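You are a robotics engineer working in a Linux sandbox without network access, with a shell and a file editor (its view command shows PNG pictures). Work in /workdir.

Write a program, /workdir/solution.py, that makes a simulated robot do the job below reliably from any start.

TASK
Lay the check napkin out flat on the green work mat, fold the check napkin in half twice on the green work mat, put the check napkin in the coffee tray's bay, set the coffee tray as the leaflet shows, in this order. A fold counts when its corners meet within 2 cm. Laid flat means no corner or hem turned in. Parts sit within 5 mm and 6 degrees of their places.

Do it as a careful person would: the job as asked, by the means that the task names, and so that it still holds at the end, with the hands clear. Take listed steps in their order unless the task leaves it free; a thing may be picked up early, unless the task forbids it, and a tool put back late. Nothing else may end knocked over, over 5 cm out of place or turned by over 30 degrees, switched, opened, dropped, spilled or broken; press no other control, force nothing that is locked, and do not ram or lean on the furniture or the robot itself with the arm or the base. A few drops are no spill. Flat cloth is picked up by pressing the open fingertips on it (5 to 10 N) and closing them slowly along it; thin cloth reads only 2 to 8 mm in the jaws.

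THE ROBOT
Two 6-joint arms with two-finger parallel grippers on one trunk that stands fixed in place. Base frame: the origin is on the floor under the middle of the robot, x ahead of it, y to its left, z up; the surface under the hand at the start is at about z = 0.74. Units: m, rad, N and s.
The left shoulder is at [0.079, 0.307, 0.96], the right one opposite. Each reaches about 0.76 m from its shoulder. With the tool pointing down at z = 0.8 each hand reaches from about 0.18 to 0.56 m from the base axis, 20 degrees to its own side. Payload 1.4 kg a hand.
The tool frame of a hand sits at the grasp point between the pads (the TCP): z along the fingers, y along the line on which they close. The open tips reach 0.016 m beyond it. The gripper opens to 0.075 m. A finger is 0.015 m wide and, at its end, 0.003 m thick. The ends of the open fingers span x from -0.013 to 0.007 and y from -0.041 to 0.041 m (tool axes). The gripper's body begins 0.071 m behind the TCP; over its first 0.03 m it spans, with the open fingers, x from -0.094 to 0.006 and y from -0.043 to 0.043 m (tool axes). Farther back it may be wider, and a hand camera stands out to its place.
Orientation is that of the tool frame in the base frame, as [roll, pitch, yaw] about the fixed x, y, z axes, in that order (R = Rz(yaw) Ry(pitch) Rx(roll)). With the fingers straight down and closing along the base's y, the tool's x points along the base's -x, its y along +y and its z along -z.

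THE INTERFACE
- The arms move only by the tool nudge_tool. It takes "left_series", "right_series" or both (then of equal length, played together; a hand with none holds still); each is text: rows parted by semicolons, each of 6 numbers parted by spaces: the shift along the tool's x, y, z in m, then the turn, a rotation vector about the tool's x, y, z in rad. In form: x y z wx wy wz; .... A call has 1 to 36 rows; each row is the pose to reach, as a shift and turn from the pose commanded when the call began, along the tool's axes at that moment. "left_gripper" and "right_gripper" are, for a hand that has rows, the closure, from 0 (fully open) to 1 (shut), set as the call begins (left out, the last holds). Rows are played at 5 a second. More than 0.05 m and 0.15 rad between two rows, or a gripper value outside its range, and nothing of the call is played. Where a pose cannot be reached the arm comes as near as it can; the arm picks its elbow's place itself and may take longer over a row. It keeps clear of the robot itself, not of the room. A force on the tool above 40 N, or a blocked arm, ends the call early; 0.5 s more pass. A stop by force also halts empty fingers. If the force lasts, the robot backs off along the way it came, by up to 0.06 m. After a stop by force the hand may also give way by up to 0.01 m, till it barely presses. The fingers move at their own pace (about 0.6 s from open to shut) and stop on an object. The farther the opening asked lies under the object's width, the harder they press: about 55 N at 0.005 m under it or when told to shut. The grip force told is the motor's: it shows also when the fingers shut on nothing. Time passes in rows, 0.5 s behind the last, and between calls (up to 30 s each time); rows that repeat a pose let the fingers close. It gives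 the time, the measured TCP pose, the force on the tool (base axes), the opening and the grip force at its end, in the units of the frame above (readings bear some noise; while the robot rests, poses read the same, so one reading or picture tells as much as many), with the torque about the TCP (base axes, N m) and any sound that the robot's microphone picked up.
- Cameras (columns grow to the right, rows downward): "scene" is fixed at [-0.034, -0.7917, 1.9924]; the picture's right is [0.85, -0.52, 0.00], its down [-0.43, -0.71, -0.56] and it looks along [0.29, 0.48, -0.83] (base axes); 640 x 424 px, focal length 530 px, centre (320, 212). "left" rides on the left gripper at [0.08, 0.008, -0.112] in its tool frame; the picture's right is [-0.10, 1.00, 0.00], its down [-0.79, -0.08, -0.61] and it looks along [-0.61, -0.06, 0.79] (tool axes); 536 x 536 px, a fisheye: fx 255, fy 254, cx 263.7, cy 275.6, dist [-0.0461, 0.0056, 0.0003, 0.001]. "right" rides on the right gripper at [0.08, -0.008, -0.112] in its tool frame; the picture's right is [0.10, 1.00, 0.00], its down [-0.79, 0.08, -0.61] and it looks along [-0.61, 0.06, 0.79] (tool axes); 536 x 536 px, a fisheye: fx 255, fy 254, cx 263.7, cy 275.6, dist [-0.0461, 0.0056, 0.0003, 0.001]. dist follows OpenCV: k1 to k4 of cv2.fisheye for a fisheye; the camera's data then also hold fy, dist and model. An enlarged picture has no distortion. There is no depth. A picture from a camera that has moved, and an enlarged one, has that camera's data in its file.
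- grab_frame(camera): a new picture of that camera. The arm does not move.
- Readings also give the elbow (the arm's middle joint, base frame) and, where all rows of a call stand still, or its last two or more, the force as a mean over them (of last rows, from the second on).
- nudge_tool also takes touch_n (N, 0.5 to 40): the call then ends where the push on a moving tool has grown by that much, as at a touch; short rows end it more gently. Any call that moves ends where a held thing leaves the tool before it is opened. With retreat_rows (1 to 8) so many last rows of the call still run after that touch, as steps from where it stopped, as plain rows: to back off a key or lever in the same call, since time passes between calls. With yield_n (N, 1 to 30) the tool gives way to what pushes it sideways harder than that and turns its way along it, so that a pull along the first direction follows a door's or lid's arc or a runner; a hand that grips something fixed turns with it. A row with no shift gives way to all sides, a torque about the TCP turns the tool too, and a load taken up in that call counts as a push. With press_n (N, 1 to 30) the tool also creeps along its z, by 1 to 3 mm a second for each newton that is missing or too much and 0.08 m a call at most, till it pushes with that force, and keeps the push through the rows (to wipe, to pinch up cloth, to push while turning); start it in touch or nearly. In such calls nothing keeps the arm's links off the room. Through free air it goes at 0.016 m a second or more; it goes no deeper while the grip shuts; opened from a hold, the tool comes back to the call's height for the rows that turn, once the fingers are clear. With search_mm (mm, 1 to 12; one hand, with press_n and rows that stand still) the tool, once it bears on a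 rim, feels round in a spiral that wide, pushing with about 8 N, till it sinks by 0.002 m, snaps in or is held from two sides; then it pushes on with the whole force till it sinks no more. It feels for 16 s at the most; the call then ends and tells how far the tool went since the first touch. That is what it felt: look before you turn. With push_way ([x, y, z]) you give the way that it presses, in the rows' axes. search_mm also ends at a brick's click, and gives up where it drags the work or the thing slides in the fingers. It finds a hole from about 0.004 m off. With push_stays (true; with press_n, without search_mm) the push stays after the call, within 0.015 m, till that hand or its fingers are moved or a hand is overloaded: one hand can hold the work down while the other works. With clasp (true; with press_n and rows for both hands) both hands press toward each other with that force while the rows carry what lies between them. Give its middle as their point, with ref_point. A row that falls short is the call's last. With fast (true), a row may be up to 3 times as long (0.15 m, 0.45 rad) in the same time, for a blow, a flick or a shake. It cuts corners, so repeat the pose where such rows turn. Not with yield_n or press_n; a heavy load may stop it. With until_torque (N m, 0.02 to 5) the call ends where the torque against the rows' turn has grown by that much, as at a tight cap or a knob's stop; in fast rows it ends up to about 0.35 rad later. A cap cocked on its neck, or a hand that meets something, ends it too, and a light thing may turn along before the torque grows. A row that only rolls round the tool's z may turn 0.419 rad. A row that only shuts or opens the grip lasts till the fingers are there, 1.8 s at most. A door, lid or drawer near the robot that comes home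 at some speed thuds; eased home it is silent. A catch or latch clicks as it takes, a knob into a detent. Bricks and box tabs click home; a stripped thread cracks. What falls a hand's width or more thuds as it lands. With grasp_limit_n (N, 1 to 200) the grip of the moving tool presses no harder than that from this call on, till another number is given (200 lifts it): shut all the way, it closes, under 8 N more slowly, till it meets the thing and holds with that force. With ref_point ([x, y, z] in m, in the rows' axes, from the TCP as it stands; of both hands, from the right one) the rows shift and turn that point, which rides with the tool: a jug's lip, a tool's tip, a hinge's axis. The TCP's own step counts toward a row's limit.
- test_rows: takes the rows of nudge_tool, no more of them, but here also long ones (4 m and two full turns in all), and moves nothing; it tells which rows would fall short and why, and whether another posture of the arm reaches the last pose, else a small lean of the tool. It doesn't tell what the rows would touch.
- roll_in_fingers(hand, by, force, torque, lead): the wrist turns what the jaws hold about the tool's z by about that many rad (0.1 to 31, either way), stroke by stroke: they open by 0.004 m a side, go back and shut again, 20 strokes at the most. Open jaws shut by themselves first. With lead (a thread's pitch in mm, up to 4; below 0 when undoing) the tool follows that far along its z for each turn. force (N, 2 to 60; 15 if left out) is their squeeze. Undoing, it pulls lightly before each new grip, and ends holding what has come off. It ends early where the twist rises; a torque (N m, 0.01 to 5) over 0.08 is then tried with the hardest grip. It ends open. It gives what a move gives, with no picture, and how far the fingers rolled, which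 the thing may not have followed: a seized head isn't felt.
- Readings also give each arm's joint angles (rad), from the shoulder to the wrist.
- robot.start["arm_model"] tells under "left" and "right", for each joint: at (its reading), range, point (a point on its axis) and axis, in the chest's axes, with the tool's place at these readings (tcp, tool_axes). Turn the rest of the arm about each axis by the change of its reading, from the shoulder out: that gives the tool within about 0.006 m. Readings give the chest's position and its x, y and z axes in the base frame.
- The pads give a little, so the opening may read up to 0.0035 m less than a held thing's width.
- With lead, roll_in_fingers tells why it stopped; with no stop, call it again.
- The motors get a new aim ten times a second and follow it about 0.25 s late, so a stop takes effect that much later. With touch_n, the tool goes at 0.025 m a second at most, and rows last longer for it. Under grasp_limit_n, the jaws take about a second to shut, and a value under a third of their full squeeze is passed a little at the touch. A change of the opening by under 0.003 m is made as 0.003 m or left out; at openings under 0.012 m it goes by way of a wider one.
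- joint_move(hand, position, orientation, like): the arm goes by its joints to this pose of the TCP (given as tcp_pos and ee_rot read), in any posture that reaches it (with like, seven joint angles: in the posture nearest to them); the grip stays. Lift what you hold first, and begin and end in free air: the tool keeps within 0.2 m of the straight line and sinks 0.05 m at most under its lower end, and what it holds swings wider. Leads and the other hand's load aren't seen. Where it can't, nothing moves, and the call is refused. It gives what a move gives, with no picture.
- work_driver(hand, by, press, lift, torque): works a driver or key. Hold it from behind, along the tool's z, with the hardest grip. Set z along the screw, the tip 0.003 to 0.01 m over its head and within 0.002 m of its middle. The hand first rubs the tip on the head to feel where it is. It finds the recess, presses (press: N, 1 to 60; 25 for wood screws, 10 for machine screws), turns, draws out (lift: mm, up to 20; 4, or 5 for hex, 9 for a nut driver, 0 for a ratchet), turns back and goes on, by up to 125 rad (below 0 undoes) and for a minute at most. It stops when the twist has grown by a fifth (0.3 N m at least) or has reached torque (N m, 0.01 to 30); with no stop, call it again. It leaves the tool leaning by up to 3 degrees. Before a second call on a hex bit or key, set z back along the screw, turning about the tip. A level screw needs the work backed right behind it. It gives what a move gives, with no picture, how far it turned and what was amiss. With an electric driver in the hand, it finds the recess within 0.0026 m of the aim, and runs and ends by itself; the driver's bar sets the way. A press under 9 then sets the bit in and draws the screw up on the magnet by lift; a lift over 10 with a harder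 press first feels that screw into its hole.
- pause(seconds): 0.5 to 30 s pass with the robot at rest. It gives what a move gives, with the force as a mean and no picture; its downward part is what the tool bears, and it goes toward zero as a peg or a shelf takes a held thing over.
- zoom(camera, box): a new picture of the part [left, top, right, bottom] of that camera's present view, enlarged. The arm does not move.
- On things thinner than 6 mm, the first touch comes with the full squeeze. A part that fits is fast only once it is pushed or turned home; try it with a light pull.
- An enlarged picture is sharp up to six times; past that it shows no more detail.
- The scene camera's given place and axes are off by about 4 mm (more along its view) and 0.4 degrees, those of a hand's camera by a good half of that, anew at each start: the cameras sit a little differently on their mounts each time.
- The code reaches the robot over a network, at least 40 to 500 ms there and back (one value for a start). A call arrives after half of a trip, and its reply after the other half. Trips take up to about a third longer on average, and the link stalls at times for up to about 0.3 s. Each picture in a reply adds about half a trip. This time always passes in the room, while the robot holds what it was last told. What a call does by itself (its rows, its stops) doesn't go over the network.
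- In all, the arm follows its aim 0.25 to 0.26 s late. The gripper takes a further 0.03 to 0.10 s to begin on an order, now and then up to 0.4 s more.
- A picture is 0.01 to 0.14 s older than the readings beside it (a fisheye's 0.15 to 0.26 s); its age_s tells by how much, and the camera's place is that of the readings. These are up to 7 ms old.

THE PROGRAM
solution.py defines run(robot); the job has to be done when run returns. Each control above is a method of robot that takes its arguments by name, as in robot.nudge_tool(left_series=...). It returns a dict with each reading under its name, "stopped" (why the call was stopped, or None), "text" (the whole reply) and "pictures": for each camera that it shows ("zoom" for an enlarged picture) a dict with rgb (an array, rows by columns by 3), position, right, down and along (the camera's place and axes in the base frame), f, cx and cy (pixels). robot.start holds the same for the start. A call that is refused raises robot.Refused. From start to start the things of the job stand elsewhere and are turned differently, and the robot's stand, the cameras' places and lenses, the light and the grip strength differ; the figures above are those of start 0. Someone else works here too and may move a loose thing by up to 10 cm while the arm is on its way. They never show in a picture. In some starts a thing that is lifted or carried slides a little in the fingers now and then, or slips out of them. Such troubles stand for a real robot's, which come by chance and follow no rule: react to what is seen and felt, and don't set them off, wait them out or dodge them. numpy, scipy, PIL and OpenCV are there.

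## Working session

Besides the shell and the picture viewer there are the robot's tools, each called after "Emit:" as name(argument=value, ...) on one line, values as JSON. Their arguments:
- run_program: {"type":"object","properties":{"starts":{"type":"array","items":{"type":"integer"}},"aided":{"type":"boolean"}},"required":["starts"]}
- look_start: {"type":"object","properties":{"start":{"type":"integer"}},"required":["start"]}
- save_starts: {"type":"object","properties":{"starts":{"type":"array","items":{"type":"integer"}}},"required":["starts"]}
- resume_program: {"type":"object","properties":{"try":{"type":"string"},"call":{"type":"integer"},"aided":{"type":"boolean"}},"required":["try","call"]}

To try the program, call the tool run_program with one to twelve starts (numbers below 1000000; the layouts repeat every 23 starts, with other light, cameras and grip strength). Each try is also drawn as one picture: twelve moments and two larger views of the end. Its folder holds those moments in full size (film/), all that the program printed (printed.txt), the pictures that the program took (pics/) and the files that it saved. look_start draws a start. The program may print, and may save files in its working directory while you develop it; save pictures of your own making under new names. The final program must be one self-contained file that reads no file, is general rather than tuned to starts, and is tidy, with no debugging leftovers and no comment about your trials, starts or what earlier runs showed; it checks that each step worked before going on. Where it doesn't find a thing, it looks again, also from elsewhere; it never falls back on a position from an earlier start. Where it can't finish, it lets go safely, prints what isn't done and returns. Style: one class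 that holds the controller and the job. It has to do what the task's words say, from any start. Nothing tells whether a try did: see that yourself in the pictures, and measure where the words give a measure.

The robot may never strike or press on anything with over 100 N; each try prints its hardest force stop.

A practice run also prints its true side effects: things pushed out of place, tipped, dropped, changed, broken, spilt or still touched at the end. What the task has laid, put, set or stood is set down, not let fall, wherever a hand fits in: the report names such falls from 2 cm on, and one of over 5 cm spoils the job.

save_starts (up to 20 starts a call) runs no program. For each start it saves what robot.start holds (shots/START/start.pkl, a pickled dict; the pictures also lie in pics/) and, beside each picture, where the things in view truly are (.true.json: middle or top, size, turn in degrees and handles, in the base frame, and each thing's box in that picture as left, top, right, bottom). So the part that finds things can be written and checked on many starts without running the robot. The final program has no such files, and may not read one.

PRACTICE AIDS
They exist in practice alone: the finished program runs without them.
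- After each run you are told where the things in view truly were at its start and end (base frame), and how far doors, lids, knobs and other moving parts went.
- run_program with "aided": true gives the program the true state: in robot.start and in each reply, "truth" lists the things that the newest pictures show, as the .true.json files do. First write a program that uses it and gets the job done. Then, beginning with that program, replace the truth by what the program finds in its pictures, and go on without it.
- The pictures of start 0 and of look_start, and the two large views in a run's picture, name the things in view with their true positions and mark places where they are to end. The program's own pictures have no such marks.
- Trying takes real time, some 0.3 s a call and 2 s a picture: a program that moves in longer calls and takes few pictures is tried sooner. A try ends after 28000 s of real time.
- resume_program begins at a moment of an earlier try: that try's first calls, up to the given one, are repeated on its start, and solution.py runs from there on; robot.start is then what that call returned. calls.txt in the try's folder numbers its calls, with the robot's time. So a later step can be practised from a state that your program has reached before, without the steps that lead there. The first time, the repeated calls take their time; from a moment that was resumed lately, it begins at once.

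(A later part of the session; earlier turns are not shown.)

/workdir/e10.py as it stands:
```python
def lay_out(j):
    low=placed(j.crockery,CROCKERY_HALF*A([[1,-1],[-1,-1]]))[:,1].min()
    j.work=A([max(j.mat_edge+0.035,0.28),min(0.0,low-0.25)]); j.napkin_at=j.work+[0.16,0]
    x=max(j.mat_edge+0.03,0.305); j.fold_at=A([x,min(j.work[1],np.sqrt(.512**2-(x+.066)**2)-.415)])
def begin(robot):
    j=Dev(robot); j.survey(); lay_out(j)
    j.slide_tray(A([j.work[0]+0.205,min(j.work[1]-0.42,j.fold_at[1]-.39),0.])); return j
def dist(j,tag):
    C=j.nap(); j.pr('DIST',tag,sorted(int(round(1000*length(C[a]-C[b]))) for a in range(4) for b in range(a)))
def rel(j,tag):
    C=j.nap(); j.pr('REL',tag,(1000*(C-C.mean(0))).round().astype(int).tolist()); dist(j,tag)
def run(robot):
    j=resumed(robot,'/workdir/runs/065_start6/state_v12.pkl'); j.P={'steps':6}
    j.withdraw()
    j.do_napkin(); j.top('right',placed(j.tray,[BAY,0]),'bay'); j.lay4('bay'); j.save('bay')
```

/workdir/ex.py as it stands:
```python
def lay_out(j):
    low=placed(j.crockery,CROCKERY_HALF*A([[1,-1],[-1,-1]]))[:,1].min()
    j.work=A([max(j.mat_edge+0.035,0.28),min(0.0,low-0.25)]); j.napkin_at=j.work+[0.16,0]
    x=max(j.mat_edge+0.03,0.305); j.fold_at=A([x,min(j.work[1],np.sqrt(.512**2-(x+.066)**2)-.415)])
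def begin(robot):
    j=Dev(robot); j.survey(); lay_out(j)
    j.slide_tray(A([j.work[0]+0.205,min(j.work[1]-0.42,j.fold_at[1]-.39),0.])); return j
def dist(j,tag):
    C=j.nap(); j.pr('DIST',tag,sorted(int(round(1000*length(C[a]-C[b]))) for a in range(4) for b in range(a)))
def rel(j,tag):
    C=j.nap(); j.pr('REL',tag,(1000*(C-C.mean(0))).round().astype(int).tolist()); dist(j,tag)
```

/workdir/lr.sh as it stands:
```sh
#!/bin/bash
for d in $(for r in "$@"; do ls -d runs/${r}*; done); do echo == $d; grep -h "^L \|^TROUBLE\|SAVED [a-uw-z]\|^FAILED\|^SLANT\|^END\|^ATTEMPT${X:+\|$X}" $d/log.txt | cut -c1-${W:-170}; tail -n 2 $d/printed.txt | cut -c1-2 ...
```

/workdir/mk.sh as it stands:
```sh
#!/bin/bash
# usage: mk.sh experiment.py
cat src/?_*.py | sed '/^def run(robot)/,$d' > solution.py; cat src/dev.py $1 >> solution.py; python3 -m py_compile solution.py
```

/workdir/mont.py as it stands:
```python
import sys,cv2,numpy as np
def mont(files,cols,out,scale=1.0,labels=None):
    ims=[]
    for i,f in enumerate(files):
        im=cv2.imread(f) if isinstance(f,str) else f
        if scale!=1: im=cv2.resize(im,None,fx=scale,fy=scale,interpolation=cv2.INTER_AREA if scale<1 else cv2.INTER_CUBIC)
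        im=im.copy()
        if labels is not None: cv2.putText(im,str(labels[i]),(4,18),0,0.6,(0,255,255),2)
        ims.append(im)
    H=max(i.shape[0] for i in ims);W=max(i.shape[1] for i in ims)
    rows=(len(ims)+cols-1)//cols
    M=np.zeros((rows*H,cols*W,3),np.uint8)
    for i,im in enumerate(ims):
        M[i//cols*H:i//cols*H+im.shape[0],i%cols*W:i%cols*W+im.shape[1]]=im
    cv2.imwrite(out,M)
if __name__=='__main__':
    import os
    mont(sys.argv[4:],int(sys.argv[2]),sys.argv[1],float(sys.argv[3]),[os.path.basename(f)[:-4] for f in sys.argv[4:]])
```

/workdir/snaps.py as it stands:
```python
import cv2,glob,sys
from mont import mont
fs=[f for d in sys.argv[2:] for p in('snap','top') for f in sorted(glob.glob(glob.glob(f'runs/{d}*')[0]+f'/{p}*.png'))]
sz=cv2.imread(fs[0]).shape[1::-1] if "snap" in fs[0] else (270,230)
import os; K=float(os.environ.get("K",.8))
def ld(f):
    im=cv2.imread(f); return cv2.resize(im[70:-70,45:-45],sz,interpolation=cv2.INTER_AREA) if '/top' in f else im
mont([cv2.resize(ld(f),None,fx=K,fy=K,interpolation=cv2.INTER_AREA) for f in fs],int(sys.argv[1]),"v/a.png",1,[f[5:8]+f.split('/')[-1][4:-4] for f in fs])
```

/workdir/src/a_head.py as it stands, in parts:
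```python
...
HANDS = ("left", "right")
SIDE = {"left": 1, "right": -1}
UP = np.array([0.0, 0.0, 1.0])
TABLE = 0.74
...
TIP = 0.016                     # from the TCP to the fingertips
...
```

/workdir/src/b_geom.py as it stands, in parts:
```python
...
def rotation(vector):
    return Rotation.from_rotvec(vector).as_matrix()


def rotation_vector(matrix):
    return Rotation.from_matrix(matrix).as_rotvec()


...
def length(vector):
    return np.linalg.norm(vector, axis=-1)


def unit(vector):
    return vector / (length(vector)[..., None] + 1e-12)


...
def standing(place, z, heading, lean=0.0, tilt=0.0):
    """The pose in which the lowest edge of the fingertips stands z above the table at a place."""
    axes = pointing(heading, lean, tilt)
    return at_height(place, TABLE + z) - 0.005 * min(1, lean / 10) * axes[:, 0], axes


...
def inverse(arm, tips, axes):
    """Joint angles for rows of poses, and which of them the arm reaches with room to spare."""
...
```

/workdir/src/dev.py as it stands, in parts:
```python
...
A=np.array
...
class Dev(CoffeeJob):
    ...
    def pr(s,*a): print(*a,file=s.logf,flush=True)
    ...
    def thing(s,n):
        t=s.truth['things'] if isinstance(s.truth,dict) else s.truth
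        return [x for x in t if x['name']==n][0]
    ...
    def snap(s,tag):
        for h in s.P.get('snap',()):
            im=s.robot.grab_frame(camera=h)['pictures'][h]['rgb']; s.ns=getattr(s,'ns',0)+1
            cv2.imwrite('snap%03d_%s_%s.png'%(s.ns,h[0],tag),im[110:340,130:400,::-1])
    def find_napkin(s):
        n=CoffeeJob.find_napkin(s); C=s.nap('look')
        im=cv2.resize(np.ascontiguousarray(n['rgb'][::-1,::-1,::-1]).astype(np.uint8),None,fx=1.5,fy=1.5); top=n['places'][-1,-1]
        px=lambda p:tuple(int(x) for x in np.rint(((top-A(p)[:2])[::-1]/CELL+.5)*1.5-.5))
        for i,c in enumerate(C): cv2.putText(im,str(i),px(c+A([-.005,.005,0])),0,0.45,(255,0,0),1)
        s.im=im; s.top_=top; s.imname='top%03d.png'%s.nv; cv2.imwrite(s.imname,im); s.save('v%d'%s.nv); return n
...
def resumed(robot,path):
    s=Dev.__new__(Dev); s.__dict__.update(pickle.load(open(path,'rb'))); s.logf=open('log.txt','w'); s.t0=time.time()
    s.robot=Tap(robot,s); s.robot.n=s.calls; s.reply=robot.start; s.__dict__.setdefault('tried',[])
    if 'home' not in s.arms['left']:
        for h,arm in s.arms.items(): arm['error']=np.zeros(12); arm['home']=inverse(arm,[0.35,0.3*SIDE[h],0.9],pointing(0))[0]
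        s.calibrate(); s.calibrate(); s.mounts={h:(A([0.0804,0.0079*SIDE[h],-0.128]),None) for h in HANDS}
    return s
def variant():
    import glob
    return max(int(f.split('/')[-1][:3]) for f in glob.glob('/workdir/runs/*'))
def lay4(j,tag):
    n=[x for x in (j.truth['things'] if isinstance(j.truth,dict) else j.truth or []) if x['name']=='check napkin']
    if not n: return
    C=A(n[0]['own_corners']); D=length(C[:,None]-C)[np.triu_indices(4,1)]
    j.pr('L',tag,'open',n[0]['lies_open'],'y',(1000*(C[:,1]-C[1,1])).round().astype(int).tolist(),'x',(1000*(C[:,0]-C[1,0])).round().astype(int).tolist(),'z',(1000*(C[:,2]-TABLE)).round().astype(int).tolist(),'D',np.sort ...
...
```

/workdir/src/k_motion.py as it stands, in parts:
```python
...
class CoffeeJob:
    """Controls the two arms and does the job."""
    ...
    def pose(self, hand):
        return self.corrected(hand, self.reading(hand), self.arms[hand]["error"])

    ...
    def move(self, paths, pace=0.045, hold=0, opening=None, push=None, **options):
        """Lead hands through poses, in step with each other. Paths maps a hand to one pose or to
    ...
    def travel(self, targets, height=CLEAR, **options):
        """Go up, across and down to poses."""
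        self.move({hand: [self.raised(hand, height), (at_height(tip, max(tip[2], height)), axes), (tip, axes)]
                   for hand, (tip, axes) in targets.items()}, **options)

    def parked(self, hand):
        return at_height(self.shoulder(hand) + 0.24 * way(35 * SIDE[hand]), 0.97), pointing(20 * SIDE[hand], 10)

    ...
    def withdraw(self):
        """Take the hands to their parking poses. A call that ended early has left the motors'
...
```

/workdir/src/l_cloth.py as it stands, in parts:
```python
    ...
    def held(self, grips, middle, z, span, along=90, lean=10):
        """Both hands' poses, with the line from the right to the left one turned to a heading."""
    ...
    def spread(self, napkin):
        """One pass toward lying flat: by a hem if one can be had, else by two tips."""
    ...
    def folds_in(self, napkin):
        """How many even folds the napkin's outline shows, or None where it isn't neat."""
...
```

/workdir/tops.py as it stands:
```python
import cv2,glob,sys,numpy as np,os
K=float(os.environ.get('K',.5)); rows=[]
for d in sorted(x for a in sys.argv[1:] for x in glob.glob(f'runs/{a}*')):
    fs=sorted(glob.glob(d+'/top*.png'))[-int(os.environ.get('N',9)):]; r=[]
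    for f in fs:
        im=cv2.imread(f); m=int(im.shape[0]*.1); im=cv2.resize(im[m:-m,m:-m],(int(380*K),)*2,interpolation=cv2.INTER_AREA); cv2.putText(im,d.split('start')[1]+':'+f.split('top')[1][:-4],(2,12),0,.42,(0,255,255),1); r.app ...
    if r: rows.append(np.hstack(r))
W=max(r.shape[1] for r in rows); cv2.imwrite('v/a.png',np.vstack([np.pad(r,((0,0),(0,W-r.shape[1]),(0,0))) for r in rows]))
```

```bash
cd /workdir && X='^W \|^QUAD\|hem' W=220 ./lr.sh 076 | head -70; K=.5 python3 tops.py 076
```

```text
== runs/076_start6
QUAD area 0.61 [[0.293, -0.294], [0.379, -0.366], [0.564, -0.086], [0.32, 0.066]] short [0.006 0.009 0.011 0.006] stray 0.036 sides [0.112 0.288 0.335 0.362]
L folds None open 0.6 y [158, 0, -278, -106] x [-247, 0, -177, -92] z [25, 1, 1, 2] D [140, 192, 294, 307, 330, 442] top 26 hz 297 t 87.0
  hem 118 15 [(array([ 0.531, -0.115]), -30, 40), (array([ 0.397, -0.323]), -37, 0)]
  hem 32 13 [(array([0.348, 0.051]), 31, 0), (array([ 0.52 , -0.067]), 56, 20)]
  hover<spread_by_hem c57 t 92.2 11 l [ 0.534 -0.118  0.831] err [-0. -2.  3.] F [0.1, 0.7, 1.0] w 0.0397 0.0
  hover<spread_by_hem c57 t 92.2 11 r [ 0.396 -0.322  0.824] err [-1.  1. -1.] F [-0.6, 0.9, 1.0] w 0.04 0.1
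W [0.0019]
  spread_by_hem<spread c65 t 101.7 31 l [ 0.529 -0.132  0.776] err [-3.  2. -4.] F [-2.4, 2.9, -0.2] w 0.0019 31.5
W [0.0016]
  hang<spread_by_hem c74 t 114.2 58 l [ 0.435 -0.02   1.088] err [-2.  1.  3.] F [-3.2, 2.4, -3.4] w 0.0019 32.4
  hang<spread_by_hem c74 t 114.2 58 r [ 0.438 -0.243  1.088] err [1. 0. 3.] F [0.7, 0.1, 0.6] w 0.0016 49.9
  hang<spread_by_hem c75 t 115.1 60 l [ 0.436 -0.017  1.081] err [-1. -0. -4.] F [2.3, -0.6, 2.1] w 0.0019 31.9
  hang<spread_by_hem c75 t 115.1 60 r [ 0.437 -0.246  1.084] err [-0.  2. -1.] F [-2.5, 1.3, -2.3] w 0.0016 50.1
  hang<spread_by_hem c76 t 115.9 61 l [ 0.436 -0.017  1.084] err [-1. -5. -1.] F [2.7, -1.7, 1.7] w 0.0019 32.1
  hang<spread_by_hem c76 t 115.9 61 r [ 0.437 -0.248  1.084] err [-0.  3. -1.] F [0.4, 1.2, -0.4] w 0.0016 49.6
  lay<spread_by_hem c77 t 118.5 66 l [ 0.248 -0.019  1.072] err [ 0. -1. -3.] F [1.4, -2.0, 1.0] w 0.0019 31.6
  lay<spread_by_hem c77 t 118.5 66 r [ 0.246 -0.244  1.076] err [-1.  2.  1.] F [2.0, -0.3, 1.3] w 0.0016 49.9
  lay<spread_by_hem c78 t 123.1 75 l [ 0.598 -0.02   0.749] err [ 1. -2.  3.] F [-4.5, 3.7, 0.6] w 0.0019 31.7
  lay<spread_by_hem c78 t 123.1 75 r [ 0.599 -0.245  0.748] err [1. 1. 2.] F [-1.7, -0.2, 0.5] w 0.0016 50.5
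  press_on_cloth<spread_by_hem c79 t 124.8 78 l [ 0.6   -0.02   0.742] err [-3. -1. -3.] F [-3.1, 1.5, 7.9] w 0.0019 31.6
  press_on_cloth<spread_by_hem c79 t 124.8 78 r [ 0.602 -0.246  0.741] err [-2.  0. -3.] F [0.2, 1.4, 5.2] w 0.0016 50.2
  spread_by_hem<spread c88 t 133.9 94 l [0.602 0.001 0.854] err [-1. -1. -1.] F [-1.0, 0.3, -1.5] w 0.0421 0.2
  spread_by_hem<spread c88 t 133.9 94 r [ 0.604 -0.265  0.854] err [-0.  2. -1.] F [-1.4, -0.1, -0.7] w 0.0421 0.0
QUAD area 1.01 [[0.279, -0.298], [0.612, -0.298], [0.597, 0.026], [0.268, 0.026]] short [0.006 0.003 0.021 0.005] stray 0.016 sides [0.324 0.324 0.329 0.333]
L folds None open 0.95 y [37, 0, -288, -293] x [-303, 0, 42, -287] z [4, 1, 1, 1] D [291, 305, 329, 330, 410, 474] top 15 hz 298 t 137.7
  hem 124 0 [(array([ 0.279, -0.01 ]), 0, 0), (array([ 0.288, -0.262]), 4, 0)]
  hem 99 84 [(array([ 0.594, -0.03 ]), -11, 40), (array([ 0.603, -0.258]), 2, 25)]
  hover<spread_by_hem c91 t 141.9 100 l [ 0.279 -0.012  0.824] err [-0. -2. -1.] F [0.3, 0.5, 0.8] w 0.0392 0.1
  hover<spread_by_hem c91 t 141.9 100 r [ 0.287 -0.261  0.823] err [-1.  1. -2.] F [-0.6, 0.9, 0.9] w 0.0392 0.1
W [0.0019]
  spread_by_hem<spread c98 t 150.0 112 l [ 0.276 -0.032  0.78 ] err [-2.  0. -0.] F [-0.1, 0.1, -0.6] w 0.0019 32.3
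W [0.0019]
  hang<spread_by_hem c105 t 161.0 131 l [ 0.437 -0.023  1.086] err [-1.  2.  1.] F [1.5, -1.8, 2.3] w 0.0019 32.6
  hang<spread_by_hem c105 t 161.0 131 r [ 0.437 -0.238  1.082] err [-0.  2. -3.] F [-0.7, 0.0, -1.7] w 0.0019 27.1
  hang<spread_by_hem c106 t 161.9 132 l [ 0.438 -0.019  1.083] err [ 0.  2. -2.] F [2.6, -2.8, 3.3] w 0.0019 32.6
  hang<spread_by_hem c106 t 161.9 132 r [ 0.438 -0.243  1.083] err [ 1.  0. -2.] F [0.2, -0.4, -1.7] w 0.0019 27.7
  hang<spread_by_hem c107 t 162.7 134 l [ 0.438 -0.017  1.083] err [ 1. -0. -2.] F [1.8, -2.9, 1.9] w 0.0019 32.1
  hang<spread_by_hem c107 t 162.7 134 r [ 0.439 -0.246  1.083] err [ 1.  2. -2.] F [-0.4, 1.8, 0.6] w 0.0019 27.5
  hang<spread_by_hem c108 t 163.7 135 l [ 0.437 -0.016  1.084] err [-0. -4. -1.] F [1.7, -3.6, 2.3] w 0.0019 32.1
  hang<spread_by_hem c108 t 163.7 135 r [ 0.439 -0.247  1.083] err [ 1.  5. -2.] F [0.5, 0.8, 1.0] w 0.0019 27.6
  lay<spread_by_hem c109 t 166.4 140 l [ 0.649 -0.018  1.07 ] err [ 1.  0. -5.] F [1.7, -0.3, 1.0] w 0.0019 32.0
  lay<spread_by_hem c109 t 166.4 140 r [ 0.649 -0.242  1.076] err [1. 3. 1.] F [-3.9, 0.6, -3.0] w 0.0019 27.2
  lay<spread_by_hem c110 t 171.3 149 l [ 0.297 -0.021  0.747] err [-0. -3.  1.] F [2.4, -1.7, -1.0] w 0.0019 32.2
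  lay<spread_by_hem c110 t 171.3 149 r [ 0.296 -0.245  0.746] err [-1.  1.  0.] F [0.3, 0.3, 0.5] w 0.0019 27.6
  press_on_cloth<spread_by_hem c111 t 172.8 152 l [ 0.299 -0.02   0.741] err [ 1. -1. -1.] F [-2.3, 0.4, 5.2] w 0.0019 31.9
  press_on_cloth<spread_by_hem c111 t 172.8 152 r [ 0.299 -0.246  0.741] err [-1. -1. -1.] F [-0.4, -0.8, 5.3] w 0.0019 27.6
TROUBLE an arm fell short [('left hand out of reach, approached as far as the arm can', "row 1 (row 1: the arm can't take that pose from this posture; short by 0.0 m and 0.052 rad)")]
FAILED an arm fell short
QUAD area 0.93 [[0.291, -0.291], [0.595, -0.3], [0.595, 0.033], [0.291, 0.026]] short [0.024 0.004 0.017 0.004] stray 0.017 sides [0.304 0.304 0.317 0.334]
L folds None open 0.87 y [28, 0, -295, -256] x [-285, 0, 23, -262] z [6, 1, 1, 1] D [285, 286, 288, 296, 366, 446] top 26 hz 299 t 194.6
  hem 108 70 [(array([ 0.298, -0.008]), -1, 0), (array([ 0.299, -0.24 ]), 2, 0)]
  hem 105 70 [(array([ 0.296, -0.028]), 0, 0), (array([ 0.299, -0.24 ]), 2, 0)]
  hem 83 83 [(array([ 0.593, -0.022]), -7, 40), (array([ 0.59 , -0.256]), 1, 20)]
  hover<spread_by_hem c124 t 198.9 182 l [ 0.298 -0.009  0.825] err [-0. -1.  0.] F [0.0, 0.6, 1.2] w 0.04 0.0
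  hover<spread_by_hem c124 t 198.9 182 r [ 0.3   -0.243  0.824] err [ 1. -2. -1.] F [0.0, 1.0, 0.7] w 0.04 0.0
W [0.0019]
  spread_by_hem<spread c131 t 207.2 199 l [ 0.297 -0.03   0.779] err [-1.  0. -1.] F [1.3, -1.9, 0.1] w 0.0019 50.3
W [0.0019]
  hang<spread_by_hem c139 t 219.9 236 l [ 0.435 -0.028  1.081] err [-3.  2. -4.] F [-0.8, 1.0, -0.6] w 0.0019 50.3
  hang<spread_by_hem c139 t 219.9 236 r [ 0.438 -0.233  1.082] err [ 1.  1. -3.] F [-2.4, 0.7, -1.3] w 0.0019 49.9
  hang<spread_by_hem c140 t 220.8 239 l [ 0.437 -0.025  1.083] err [-1.  1. -2.] F [-3.8, 2.2, -3.6] w 0.0019 50.3
  hang<spread_by_hem c140 t 220.8 239 r [ 0.439 -0.238  1.082] err [ 1.  0. -3.] F [-0.7, 0.8, 0.2] w 0.0019 50.3
  hang<spread_by_hem c141 t 221.7 241 l [ 0.438 -0.021  1.079] err [ 0.  1. -6.] F [3.0, -2.9, 2.1] w 0.0019 49.5
  hang<spread_by_hem c141 t 221.7 241 r [ 0.437 -0.242  1.083] err [-0. -0. -2.] F [-0.7, 0.0, -1.8] w 0.0019 50.1
  hang<spread_by_hem c142 t 222.6 243 l [ 0.437 -0.018  1.083] err [-0.  0. -2.] F [1.7, -1.8, 1.5] w 0.0019 50.0
  hang<spread_by_hem c142 t 222.6 243 r [ 0.438 -0.246  1.083] err [ 0.  1. -2.] F [0.0, 0.9, -0.5] w 0.0019 50.3
  hang<spread_by_hem c143 t 223.4 245 l [ 0.437 -0.017  1.083] err [-1. -4. -2.] F [3.1, -4.8, 2.6] w 0.0019 49.8
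  hang<spread_by_hem c143 t 223.4 245 r [ 0.438 -0.247  1.083] err [ 0.  3. -2.] F [-0.5, 1.1, -0.5] w 0.0019 49.9
  lay<spread_by_hem c144 t 226.2 252 l [ 0.646 -0.019  1.072] err [-1. -1. -3.] F [1.1, -1.2, 1.4] w 0.0019 49.7
```

View /workdir/v/a.png

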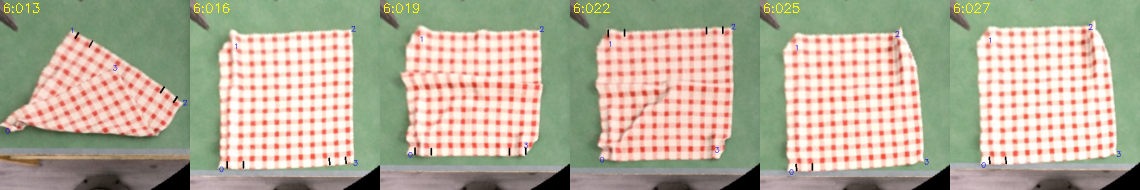

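```bash
cd /workdir && cat > e.py <<'EOF'
def stubs(j,tag):
    C=A(j.thing('check napkin')['own_corners']); out=[]
    for h in HANDS:
        p=j.pose(h)[0]; c=C[length(C-p).argmin()]; d=1000*(c-p)
        out+=[h[0],'z%d'%(1000*(p[2]-TABLE)),'out %d x %d z %d'%(SIDE[h]*d[1],d[0],d[2])]
    j.pr('L',tag,*out); j.snap(tag)
def lay(self, grips, start, end, drop, span, tilt, lean=10):
    run, back = length(end - start), unit(start - end)
    spare = max(run - drop - 0.02, 0)
    steps = [(run, drop + 0.015, 0,0), (run - 0.03 - 0.7 * spare, drop - 0.015 - 0.2 * spare, 0,0),(0.058 + 0.5 * spare, 0.055, 1,0)]
    if self.P['mode']==0: steps+=[(0.008 + 0.5 * spare, 0.02, 1,0), (0.004, 0.012, 1,0), (0, 0.006, 1,0)]
    else: steps+=[(0.02,0.04,1,0),(-.01,0.03,1,0),(0.002,0.012,1,.03),(0.005,0.004,1,.04),(0,0.004,1,0)]
    poses = [{hand: (tip, rotation(share * np.radians(tilt) * np.cross(UP, np.r_[back, 0])) @ axes)
              for hand, (tip, axes) in self.held(grips, end + s * back, z, span-sl, lean=lean).items()}
             for s, z, share,sl in steps]
    self.move(poses[0], pace=0.035, hold=3); stubs(self,'hang')
    self.move({hand: [pose[hand] for pose in poses[1:3]] for hand in HANDS}, pace=0.028); stubs(self,'s2')
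    for i,p in enumerate(poses[3:]): self.move(p,pace=.02); stubs(self,'s%d'%(i+3))
Dev.lay=lay
_wj=CoffeeJob.work_jaws
def wj(s,*a):
    stubs(s,'pressed'); _wj(s,*a); stubs(s,'worked')
Dev.work_jaws=wj
def run(robot):
    j=resumed(robot,'/workdir/runs/065_start6/state_v12.pkl'); j.P={'steps':1,'snap':HANDS,'mode':variant()-77}
    try:
        j.withdraw()
        j.spread(j.find_napkin()); j.folds_in(j.find_napkin()); j.lay4('end')
    except Exception as e:
        import traceback; j.pr('END',traceback.format_exc())
EOF
cat ex.py e.py > e10.py; ./mk.sh e10.py
```

```text
(no output)
```

Emit:
resume_program(try="065_start6", call=49, aided=true)

```text
start 6: the program ran to its end; ended at 148 s after 67 calls; force stops 0; side effects: none; picture: runs/077_start6/film.png
truly, at the start (base frame, m): check napkin middle [0.481, -0.065, 0.763], its own corners [[0.52, 0.063, 0.743], [0.489, -0.054, 0.74], [0.372, -0.16, 0.741], [0.527, -0.074, 0.751]], 20% lying open; green work mat top [0.52, -0.05, 0.74], turned 0.0 degrees; coffee tray's bay top [0.478, -0.372, 0.746], turned -104.0 degrees; coffee tray middle [0.57, -0.395, 0.75], turned -104.0 degrees; blue coffee beaker middle [0.364, 0.262, 0.771], turned -82.0 degrees; blue coffee beaker middle [0.459, 0.189, 0.771], turned -82.0 degrees; cream pourer middle [0.543, 0.2, 0.778], turned -82.0 degrees; small tumbler middle [0.532, 0.285, 0.782], turned -82.0 degrees; small tumbler middle [0.628, 0.212, 0.782], turned -82.0 degrees; yellow sugar pot middle [0.448, 0.273, 0.77], turned -82.0 degrees; sugar pot lid middle [0.375, 0.178, 0.759], turned -82.0 degrees; crockery tray middle [0.496, 0.237, 0.746], turned -82.0 degrees
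truly, at the end (base frame, m): check napkin middle [0.44, -0.139, 0.741], its own corners [[0.262, 0.016, 0.743], [0.588, 0.039, 0.741], [0.622, -0.286, 0.741], [0.293, -0.313, 0.741]], 97% lying open; green work mat top [0.52, -0.05, 0.74], turned 0.0 degrees; coffee tray's bay top [0.398, -0.549, 0.746], turned -88.0 degrees; coffee tray middle [0.493, -0.546, 0.75], turned -88.0 degrees; blue coffee beaker middle [0.364, 0.262, 0.771], turned -82.0 degrees; blue coffee beaker middle [0.459, 0.189, 0.771], turned -82.0 degrees; cream pourer middle [0.543, 0.2, 0.778], turned -82.0 degrees; small tumbler middle [0.532, 0.285, 0.782], turned -82.0 degrees; small tumbler middle [0.628, 0.212, 0.782], turned -82.0 degrees; yellow sugar pot middle [0.448, 0.273, 0.77], turned -82.0 degrees; sugar pot lid middle [0.375, 0.178, 0.759], turned -82.0 degrees; crockery tray middle [0.496, 0.237, 0.746], turned -82.0 degrees
```

Emit:
resume_program(try="065_start6", call=49, aided=true)

```text
start 6: the program ran to its end; ended at 151 s after 73 calls; force stops 0; side effects: none; picture: runs/078_start6/film.png
truly, at the start (base frame, m): check napkin middle [0.481, -0.065, 0.763], its own corners [[0.52, 0.063, 0.743], [0.489, -0.054, 0.74], [0.372, -0.16, 0.741], [0.527, -0.074, 0.751]], 20% lying open; green work mat top [0.52, -0.05, 0.74], turned 0.0 degrees; coffee tray's bay top [0.478, -0.372, 0.746], turned -104.0 degrees; coffee tray middle [0.57, -0.395, 0.75], turned -104.0 degrees; blue coffee beaker middle [0.364, 0.262, 0.771], turned -82.0 degrees; blue coffee beaker middle [0.459, 0.189, 0.771], turned -82.0 degrees; cream pourer middle [0.543, 0.2, 0.778], turned -82.0 degrees; small tumbler middle [0.532, 0.285, 0.782], turned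 -82.0 degrees; small tumbler middle [0.628, 0.212, 0.782], turned -82.0 degrees; yellow sugar pot middle [0.448, 0.273, 0.77], turned -82.0 degrees; sugar pot lid middle [0.375, 0.178, 0.759], turned -82.0 degrees; crockery tray middle [0.496, 0.237, 0.746], turned -82.0 degrees
truly, at the end (base frame, m): check napkin middle [0.445, -0.132, 0.741], its own corners [[0.274, 0.029, 0.744], [0.593, 0.04, 0.742], [0.622, -0.284, 0.741], [0.293, -0.299, 0.741]], 96% lying open; green work mat top [0.52, -0.05, 0.74], turned 0.0 degrees; coffee tray's bay top [0.398, -0.549, 0.746], turned -88.0 degrees; coffee tray middle [0.493, -0.546, 0.75], turned -88.0 degrees; blue coffee beaker middle [0.364, 0.262, 0.771], turned -82.0 degrees; blue coffee beaker middle [0.459, 0.189, 0.771], turned -82.0 degrees; cream pourer middle [0.543, 0.2, 0.778], turned -82.0 degrees; small tumbler middle [0.532, 0.285, 0.782], turned -82.0 degrees; small tumbler middle [0.628, 0.212, 0.782], turned -82.0 degrees; yellow sugar pot middle [0.448, 0.273, 0.77], turned -82.0 degrees; sugar pot lid middle [0.375, 0.178, 0.759], turned -82.0 degrees; crockery tray middle [0.496, 0.237, 0.746], turned -82.0 degrees
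```

```bash
cd /workdir; X='^QUAD' W=200 ./lr.sh 077 078; K=.7 python3 snaps.py 8 077
```

```text
== runs/077_start6
L hang l z334 out 0 x -18 z -27 r z333 out 2 x 19 z -23
L s2 l z56 out 6 x -5 z -28 r z54 out 22 x 17 z -7
L s3 l z21 out 18 x -10 z -20 r z19 out 24 x 16 z -5
L s4 l z12 out 22 x -9 z -11 r z13 out 24 x 17 z -4
L s5 l z7 out 24 x -9 z -6 r z12 out 25 x 16 z -3
L pressed l z1 out 25 x -6 z 0 r z1 out 25 x 16 z 0
L worked l z3 out 43 x -8 z -2 r z0 out 45 x 16 z 0
QUAD area 1.02 [[0.289, -0.309], [0.616, -0.289], [0.592, 0.038], [0.262, 0.018]] short [0.006 0.005 0.001 0.003] stray 0.004 sides [0.328 0.329 0.329 0.33 ]
L end open 0.97 y [-23, 0, -325, -352] x [-326, 0, 34, -295] z [3, 1, 1, 1] D [327, 327, 330, 330, 459, 470] top 8 hz 298 t 147.8
== runs/078_start6
L hang l z334 out -11 x -16 z -25 r z334 out 15 x 14 z -21
L s2 l z56 out -5 x -2 z -30 r z55 out 22 x 16 z -9
L s3 l z41 out -2 x -2 z -30 r z40 out 23 x 17 z -9
L s4 l z33 out 0 x -2 z -31 r z30 out 24 x 15 z -7
L s5 l z14 out 25 x 0 z -8 r z12 out 18 x 22 z -11
L s6 l z6 out 24 x -2 z 0 r z7 out 22 x 20 z -6
L s7 l z6 out 21 x -6 z 0 r z6 out 23 x 17 z -5
L pressed l z2 out 24 x -1 z 0 r z0 out 26 x 15 z 0
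L worked l z3 out 45 x -4 z -2 r z0 out 45 x 14 z 0
QUAD area 1.01 [[0.292, -0.298], [0.619, -0.291], [0.598, 0.038], [0.274, 0.031]] short [0.005 0.009 0.002 0.006] stray 0.005 sides [0.324 0.327 0.329 0.33 ]
L end open 0.96 y [-11, 0, -324, -339] x [-319, 0, 29, -300] z [4, 2, 1, 1] D [319, 325, 329, 329, 453, 468] top 8 hz 299 t 150.9
```

View /workdir/v/a.png

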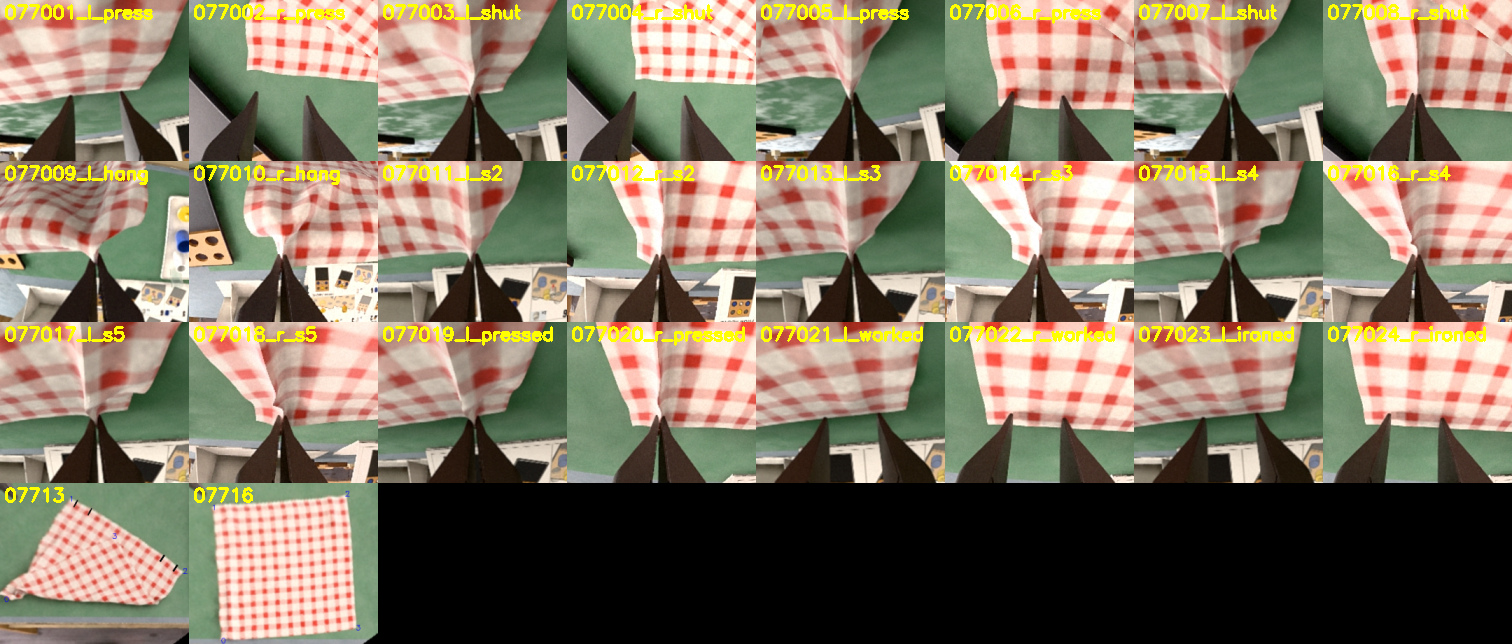

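```bash
cd /workdir && cat > e.py <<'EOF'
def run(robot):
    j=Dev(robot); import re
    j.pr(robot.start['arm_model']['left']['range'])
    j.travel({h:j.parked(h) for h in HANDS})
    first=True
    for hand in ('left',):
      for z in (0,0.33):
        for y in (-0.12,0,0.12):
          for hd in (-90,-45,0,45):
            out=[]
            for lean in (0,15,30):
                xs=np.arange(.34,.169,-.005)
                P=[standing([x,y],z,hd,lean) for x in xs]
                tips=A([p[0] for p in P]); ax=A([p[1] for p in P]); q,ok=inverse(j.arms[hand],tips,ax)
                tcp=tips-TIP*ax[:,:,2]
                start,frame=j.arms[hand]['aim']
                rows=np.c_[(tcp-start)@frame,rotation_vector(frame.T@ax)]
                try: r=robot.test_rows(**{hand+'_series':";".join(" ".join(f"{v:.6f}" for v in row) for row in rows)})
                except Exception as e: j.pr('REF',e); continue
                t=r['text']
                if first: j.pr(t[:1500]); first=False
                m=re.findall(r'rows? (\d+)[^:]*: ([^;)]*)',t)
                out.append((lean,'mine %.3f'%(xs[ok].min() if ok.any() else 9),[(round(xs[int(a)-1],3),b[:42]) for a,b in m[:1]]))
            j.pr(hand,z,y,hd,out)
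EOF
cat ex.py e.py > e10.py; ./mk.sh e10.py
```

```text
(no output)
```

Emit:
run_program(starts=[6], aided=true)

```text
start 6: the program ran to its end; ended at 10 s after 73 calls; force stops 0; side effects: none; picture: runs/079_start6/film.png
truly, at the start (base frame, m): check napkin middle [0.481, -0.065, 0.763], its own corners [[0.52, 0.063, 0.743], [0.489, -0.054, 0.74], [0.372, -0.16, 0.741], [0.527, -0.074, 0.751]], 20% lying open; green work mat top [0.52, -0.05, 0.74], turned 0.0 degrees; coffee tray's bay top [0.478, -0.372, 0.746], turned -104.0 degrees; coffee tray middle [0.57, -0.395, 0.75], turned -104.0 degrees; blue coffee beaker middle [0.364, 0.262, 0.771], turned -82.0 degrees; blue coffee beaker middle [0.459, 0.189, 0.771], turned -82.0 degrees; cream pourer middle [0.543, 0.2, 0.778], turned -82.0 degrees; small tumbler middle [0.532, 0.285, 0.782], turned -82.0 degrees; small tumbler middle [0.628, 0.212, 0.782], turned -82.0 degrees; yellow sugar pot middle [0.448, 0.273, 0.77], turned -82.0 degrees; sugar pot lid middle [0.375, 0.178, 0.759], turned -82.0 degrees; crockery tray middle [0.496, 0.237, 0.746], turned -82.0 degrees
truly, at the end (base frame, m): check napkin middle [0.481, -0.065, 0.763], its own corners [[0.52, 0.063, 0.743], [0.489, -0.054, 0.74], [0.372, -0.16, 0.741], [0.527, -0.074, 0.751]], 20% lying open; green work mat top [0.52, -0.05, 0.74], turned 0.0 degrees; coffee tray's bay top [0.478, -0.372, 0.746], turned -104.0 degrees; coffee tray middle [0.57, -0.395, 0.75], turned -104.0 degrees; blue coffee beaker middle [0.364, 0.262, 0.771], turned -82.0 degrees; blue coffee beaker middle [0.459, 0.189, 0.771], turned -82.0 degrees; cream pourer middle [0.543, 0.2, 0.778], turned -82.0 degrees; small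 tumbler middle [0.532, 0.285, 0.782], turned -82.0 degrees; small tumbler middle [0.628, 0.212, 0.782], turned -82.0 degrees; yellow sugar pot middle [0.448, 0.273, 0.77], turned -82.0 degrees; sugar pot lid middle [0.375, 0.178, 0.759], turned -82.0 degrees; crockery tray middle [0.496, 0.237, 0.746], turned -82.0 degrees
```

```bash
cd /workdir && cut -c1-330 runs/079*/log.txt | sed 's/np.float64//g'
```

```text
[[-2.58309, 3.01942], [-1.53589, 2.05949], [0.0, 0.0], [0.03491, 3.05433], [-1.53589, 1.53589], [0.03491, 3.10669], [-2.05949, 2.05949]]
  run<<module> c1 t 1.8 1 l [0.255 0.437 0.97 ] err [-2. -0. -0.] F [1.5, 1.2, 1.3] w 0.0751 0.0
  run<<module> c1 t 1.8 1 r [ 0.256 -0.437  0.971] err [-1.  0.  1.] F [0.8, 0.3, 0.9] w 0.0751 0.0
left hand would fall short: row 1, 2, 24, 25, 26, 27, 28, 29, 30, 31, 32, 33, 34, 35 (row 1: the arm can't take that pose from this posture; short by 0.008 m and 0.017 rad; no clear posture reaches the last pose from here)
left 0 -0.12 -90 [(0, 'mine 0.170', [((0.34), "the arm can't take that pose from this pos")]), (15, 'mine 0.170', [((0.225), "the arm would meet the robot's body")]), (30, 'mine 0.170', [((0.225), "the arm would meet the robot's body")])]
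left 0 -0.12 -45 [(0, 'mine 0.170', [((0.34), "the arm can't take that pose from this pos")]), (15, 'mine 0.170', [((0.25), "the arm would meet the robot's body")]), (30, 'mine 0.170', [((0.265), "the arm would meet the robot's body")])]
left 0 -0.12 0 [(0, 'mine 0.170', []), (15, 'mine 0.170', [((0.29), "the arm would meet the robot's body")]), (30, 'mine 0.170', [((0.31), "the arm would meet the robot's body")])]
left 0 -0.12 45 [(0, 'mine 0.175', [((0.205), "the arm would meet the robot's body")]), (15, 'mine 0.225', [((0.265), "the arm would meet the robot's body")]), (30, 'mine 0.295', [((0.28), "the arm would meet the robot's body")])]
left 0 0 -90 [(0, 'mine 0.170', [((0.225), "the arm would meet the robot's body")]), (15, 'mine 0.170', [((0.225), "the arm would meet the robot's body")]), (30, 'mine 0.170', [((0.225), "the arm would meet the robot's body")])]
left 0 0 -45 [(0, 'mine 0.170', [((0.21), "the arm would meet the robot's body")]), (15, 'mine 0.170', [((0.25), "the arm would meet the robot's body")]), (30, 'mine 0.170', [((0.265), "the arm would meet the robot's body")])]
left 0 0 0 [(0, 'mine 0.170', []), (15, 'mine 0.170', [((0.29), "the arm would meet the robot's body")]), (30, 'mine 0.170', [((0.31), "the arm would meet the robot's body")])]
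left 0 0 45 [(0, 'mine 0.170', [((0.205), "the arm would meet the robot's body")]), (15, 'mine 0.180', [((0.265), "the arm would meet the robot's body")]), (30, 'mine 0.240', [((0.28), "the arm would meet the robot's body")])]
left 0 0.12 -90 [(0, 'mine 0.170', [((0.225), "the arm would meet the robot's body")]), (15, 'mine 0.170', [((0.225), "the arm would meet the robot's body")]), (30, 'mine 0.170', [((0.225), "the arm would meet the robot's body")])]
left 0 0.12 -45 [(0, 'mine 0.170', [((0.21), "the arm would meet the robot's body")]), (15, 'mine 0.170', [((0.25), "the arm would meet the robot's body")]), (30, 'mine 0.170', [((0.265), "the arm would meet the robot's body")])]
left 0 0.12 0 [(0, 'mine 0.170', []), (15, 'mine 0.170', [((0.29), "the arm would meet the robot's body")]), (30, 'mine 0.170', [((0.31), "the arm would meet the robot's body")])]
left 0 0.12 45 [(0, 'mine 0.170', [((0.205), "the arm would meet the robot's body")]), (15, 'mine 0.170', [((0.265), "the arm would meet the robot's body")]), (30, 'mine 0.190', [((0.28), "the arm would meet the robot's body")])]
left 0.33 -0.12 -90 [(0, 'mine 9.000', [((0.34), 'joint 4 at its end (1 is at the shoulder')]), (15, 'mine 9.000', [((0.34), 'joint 4 at its end (1 is at the shoulder')]), (30, 'mine 0.170', [((0.34), 'joint 4 at its end (1 is at the shoulder')])]
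left 0.33 -0.12 -45 [(0, 'mine 9.000', [((0.34), 'joint 4 at its end (1 is at the shoulder')]), (15, 'mine 9.000', [((0.34), 'joint 4 at its end (1 is at the shoulder')]), (30, 'mine 0.170', [((0.34), 'joint 4 at its end (1 is at the shoulder')])]
left 0.33 -0.12 0 [(0, 'mine 9.000', [((0.34), 'joint 4 at its end (1 is at the shoulder')]), (15, 'mine 9.000', [((0.34), 'joint 4 at its end (1 is at the shoulder')]), (30, 'mine 9.000', [((0.34), 'joint 4 at its end (1 is at the shoulder')])]
left 0.33 -0.12 45 [(0, 'mine 9.000', [((0.34), 'joint 4 at its end (1 is at the shoulder')]), (15, 'mine 9.000', [((0.34), 'joint 4 at its end (1 is at the shoulder')]), (30, 'mine 9.000', [((0.34), 'joint 4 at its end (1 is at the shoulder')])]
left 0.33 0 -90 [(0, 'mine 9.000', [((0.34), 'joint 4 at its end (1 is at the shoulder')]), (15, 'mine 9.000', [((0.34), 'joint 4 at its end (1 is at the shoulder')]), (30, 'mine 0.170', [])]
left 0.33 0 -45 [(0, 'mine 9.000', [((0.34), 'joint 4 at its end (1 is at the shoulder')]), (15, 'mine 9.000', [((0.34), 'joint 4 at its end (1 is at the shoulder')]), (30, 'mine 0.170', [])]
left 0.33 0 0 [(0, 'mine 9.000', [((0.34), 'joint 4 at its end (1 is at the shoulder')]), (15, 'mine 9.000', [((0.34), 'joint 4 at its end (1 is at the shoulder')]), (30, 'mine 9.000', [((0.23), 'joint 4 at its end (1 is at the shoulder')])]
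left 0.33 0 45 [(0, 'mine 9.000', [((0.34), 'joint 4 at its end (1 is at the shoulder')]), (15, 'mine 9.000', [((0.34), 'joint 4 at its end (1 is at the shoulder')]), (30, 'mine 9.000', [((0.34), 'joint 4 at its end (1 is at the shoulder')])]
left 0.33 0.12 -90 [(0, 'mine 9.000', [((0.34), 'joint 4 at its end (1 is at the shoulder')]), (15, 'mine 9.000', [((0.34), 'joint 4 at its end (1 is at the shoulder')]), (30, 'mine 0.170', [])]
left 0.33 0.12 -45 [(0, 'mine 9.000', [((0.34), 'joint 4 at its end (1 is at the shoulder')]), (15, 'mine 9.000', []), (30, 'mine 0.170', [])]
left 0.33 0.12 0 [(0, 'mine 9.000', [((0.34), 'joint 4 at its end (1 is at the shoulder')]), (15, 'mine 9.000', [((0.34), 'joint 4 at its end (1 is at the shoulder')]), (30, 'mine 0.225', [((0.185), 'joint 4 at its end (1 is at the shoulder')])]
left 0.33 0.12 45 [(0, 'mine 9.000', [((0.34), 'joint 4 at its end (1 is at the shoulder')]), (15, 'mine 9.000', [((0.34), 'joint 4 at its end (1 is at the shoulder')]), (30, 'mine 9.000', [((0.34), 'joint 4 at its end (1 is at the shoulder')])]
```

```bash
cd /workdir && grep -n -B8 -A3 "TROUBLE" runs/076*/log.txt | cut -c1-200 | head -60; grep -n "^ *11[0-6]\b" runs/076*/calls.txt | cut -c1-420
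```

```text
107-  lay<spread_by_hem c109 t 166.4 140 l [ 0.649 -0.018  1.07 ] err [ 1.  0. -5.] F [1.7, -0.3, 1.0] w 0.0019 32.0
108-  lay<spread_by_hem c109 t 166.4 140 r [ 0.649 -0.242  1.076] err [1. 3. 1.] F [-3.9, 0.6, -3.0] w 0.0019 27.2
109-  lay<spread_by_hem c110 t 171.3 149 l [ 0.297 -0.021  0.747] err [-0. -3.  1.] F [2.4, -1.7, -1.0] w 0.0019 32.2
110-  lay<spread_by_hem c110 t 171.3 149 r [ 0.296 -0.245  0.746] err [-1.  1.  0.] F [0.3, 0.3, 0.5] w 0.0019 27.6
111-  press_on_cloth<spread_by_hem c111 t 172.8 152 l [ 0.299 -0.02   0.741] err [ 1. -1. -1.] F [-2.3, 0.4, 5.2] w 0.0019 31.9
112-  press_on_cloth<spread_by_hem c111 t 172.8 152 r [ 0.299 -0.246  0.741] err [-1. -1. -1.] F [-0.4, -0.8, 5.3] w 0.0019 27.6
113-  press_on_cloth<work_jaws c112 t 173.7 154 l [ 0.3   -0.02   0.741] err [ 1. -6. -1.] F [0.5, -2.0, 8.5] w 0.0019 31.9
114-  press_on_cloth<work_jaws c112 t 173.7 154 r [ 0.299 -0.248  0.741] err [-1.  3. -1.] F [-1.1, 1.1, 5.6] w 0.0019 27.2
115:TROUBLE an arm fell short [('left hand out of reach, approached as far as the arm can', "row 1 (row 1: the arm can't take that pose from this posture; short by 0.0 m and 0.052 rad)")]
116-  jaws<work_jaws c113 t 179.7 162 l [ 0.298 -0.022  0.742] err [0. 0. 0.] F [0.0, 0.4, -0.3] w 0.0108 0.2
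117-  jaws<work_jaws c113 t 179.7 162 r [ 0.299 -0.247  0.741] err [0. 0. 0.] F [0.6, 1.6, 5.1] w 0.01 0.1
118-FAILED an arm fell short
--
172-  lay<spread_by_hem c144 t 226.2 252 l [ 0.646 -0.019  1.072] err [-1. -1. -3.] F [1.1, -1.2, 1.4] w 0.0019 49.7
173-  lay<spread_by_hem c144 t 226.2 252 r [ 0.648 -0.245  1.072] err [ 0.  1. -3.] F [-3.0, 0.5, -2.1] w 0.0019 49.5
174-  lay<spread_by_hem c145 t 231.0 267 l [ 0.299 -0.021  0.747] err [ 1. -2.  1.] F [0.9, -0.6, 0.1] w 0.0019 50.3
175-  lay<spread_by_hem c145 t 231.0 267 r [ 0.297 -0.245  0.748] err [-0.  1.  2.] F [-0.5, 0.7, 0.4] w 0.0019 49.6
176-  press_on_cloth<spread_by_hem c146 t 232.5 271 l [ 0.3   -0.021  0.741] err [ 1. -0. -1.] F [-1.0, 1.0, 6.9] w 0.0019 49.8
177-  press_on_cloth<spread_by_hem c146 t 232.5 271 r [ 0.299 -0.246  0.741] err [-0. -1. -1.] F [-1.1, 0.8, 5.5] w 0.0019 49.8
178-  press_on_cloth<work_jaws c147 t 233.3 274 l [ 0.3   -0.02   0.741] err [ 1. -6. -1.] F [0.7, -1.8, 7.8] w 0.0019 50.0
179-  press_on_cloth<work_jaws c147 t 233.3 274 r [ 0.3   -0.248  0.741] err [ 0.  2. -1.] F [0.3, 1.4, 5.6] w 0.0019 49.9
180:TROUBLE an arm fell short [('left hand out of reach, approached as far as the arm can', "row 1 (row 1: the arm can't take that pose from this posture; short by 0.0 m and 0.052 rad)")]
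181-  jaws<work_jaws c148 t 235.1 280 l [ 0.299 -0.023  0.743] err [0. 0. 0.] F [0.0, 0.5, -0.6] w 0.0105 0.0
182-  jaws<work_jaws c148 t 235.1 280 r [ 0.3  -0.25  0.74] err [0. 0. 0.] F [-1.4, 0.9, 5.2] w 0.0103 0.1
183-FAILED an arm fell short
184-  attempt<release_napkin c149 t 236.0 284 l [ 0.3   -0.022  0.741] err [ 1.  1. -1.] F [0.4, -1.8, 9.3] w 0.0105 0.0
185-  attempt<release_napkin c149 t 236.0 284 r [ 0.3  -0.25  0.74] err [ 0.  0. -0.] F [-0.3, 0.5, 4.5] w 0.0103 0.1
186:TROUBLE an arm fell short [('left hand out of reach, approached as far as the arm can', "row 1 (row 1: the arm can't take that pose from this posture; short by 0.0 m and 0.052 rad)")]
187-  jaws<let_go c150 t 237.4 287 l [ 0.3   -0.025  0.744] err [0. 0. 0.] F [0.1, -0.2, 1.0] w 0.0394 0.1
188-  jaws<let_go c150 t 237.4 287 r [ 0.3   -0.249  0.74 ] err [0. 0. 0.] F [-1.0, 2.3, 8.9] w 0.04 0.0
189-ATTEMPT an arm fell short
--
266-  hem 120 1 [(array([ 0.273, -0.003]), 2, 0), (array([ 0.289, -0.26 ]), 5, 0)]
267-  hem 89 83 [(array([ 0.592, -0.01 ]), 0, 40), (array([ 0.595, -0.206]), 0, 25)]
268-  hem 70 83 [(array([0.591, 0.003]), 2, 40), (array([ 0.595, -0.21 ]), 0, 25)]
269-  hover<spread_by_hem c190 t 302.7 458 l [ 0.271 -0.005  0.824] err [-2.  2. -1.] F [0.5, 0.8, 0.6] w 0.0394 0.0
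270-  hover<spread_by_hem c190 t 302.7 458 r [ 0.289 -0.262  0.824] err [-1.  1. -1.] F [-0.3, 0.1, 0.8] w 0.0392 0.0
271-  view 26 left refined
272-SHIFT left [-0.002  -0.0053] 0.93293303
273-  pinch<pinch c192 t 304.3 462 l [ 0.271 -0.012  0.761] err [-0.  1. -1.] F [-0.9, 1.8, -0.1] w 0.0394 0.1
274:TROUBLE an arm fell short [('left hand out of reach, approached as far as the arm can', "row 4 (row 4: the arm would meet the robot's body; short by 0.006 m and 0.017 rad)")]
275-  press_on_cloth<pinch c193 t 305.8 465 l [ 0.271 -0.012  0.741] err [0. 0. 0.] F [1.6, 0.8, 7.6] w 0.0392 0.0
276-FAILED an arm fell short
277-  jaws<let_go c194 t 306.6 469 l [ 0.271 -0.012  0.741] err [0. 0. 0.] F [1.5, 0.2, 8.0] w 0.0392 0.2
--
294-  hem 92 83 [(array([ 0.592, -0.009]), 0, 40), (array([ 0.594, -0.211]), 0, 25)]
295-  hem 67 83 [(array([0.59 , 0.005]), 3, 40), (array([ 0.594, -0.208]), 0, 25)]
296-  hover<spread_by_hem c203 t 323.0 493 l [ 0.271 -0.008  0.825] err [ 0.  1. -0.] F [-0.3, 0.8, 0.4] w 0.0394 0.0
297-  hover<spread_by_hem c203 t 323.0 493 r [ 0.288 -0.26   0.825] err [-1. -1. -0.] F [0.3, 0.5, 1.0] w 0.0392 0.0
298-  view 28 left refined
299-SHIFT left [-0.0028 -0.0048] 0.93330455
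300-  pinch<pinch c205 t 324.6 496 l [ 0.27  -0.011  0.763] err [1. 2. 1.] F [-0.2, -0.5, 1.3] w 0.0394 0.0
301-  settle<pinch c206 t 325.4 497 l [ 0.268 -0.013  0.762] err [-1. -1. -0.] F [-0.8, 0.2, 1.2] w 0.0394 0.1
302:TROUBLE an arm fell short [('left hand out of reach, approached as far as the arm can', "row 4 (row 4: the arm would meet the robot's body; short by 0.004 m and 0.017 rad)")]
303-  press_on_cloth<pinch c207 t 326.8 500 l [ 0.27  -0.015  0.741] err [0. 0. 0.] F [-0.6, 1.2, 5.2] w 0.0394 0.1
304-FAILED an arm fell short
305-  jaws<let_go c208 t 327.7 503 l [ 0.27  -0.015  0.741] err [-0. -0.  0.] F [-1.0, -0.1, 6.2] w 0.0394 0.1
110:110 171.3 s nudge_tool
111:111 172.8 s nudge_tool
112:112 173.7 s nudge_tool
113:113 179.7 s nudge_tool
114:114 180.6 s nudge_tool
115:115 182.2 s nudge_tool
116:116 183.4 s nudge_tool
```

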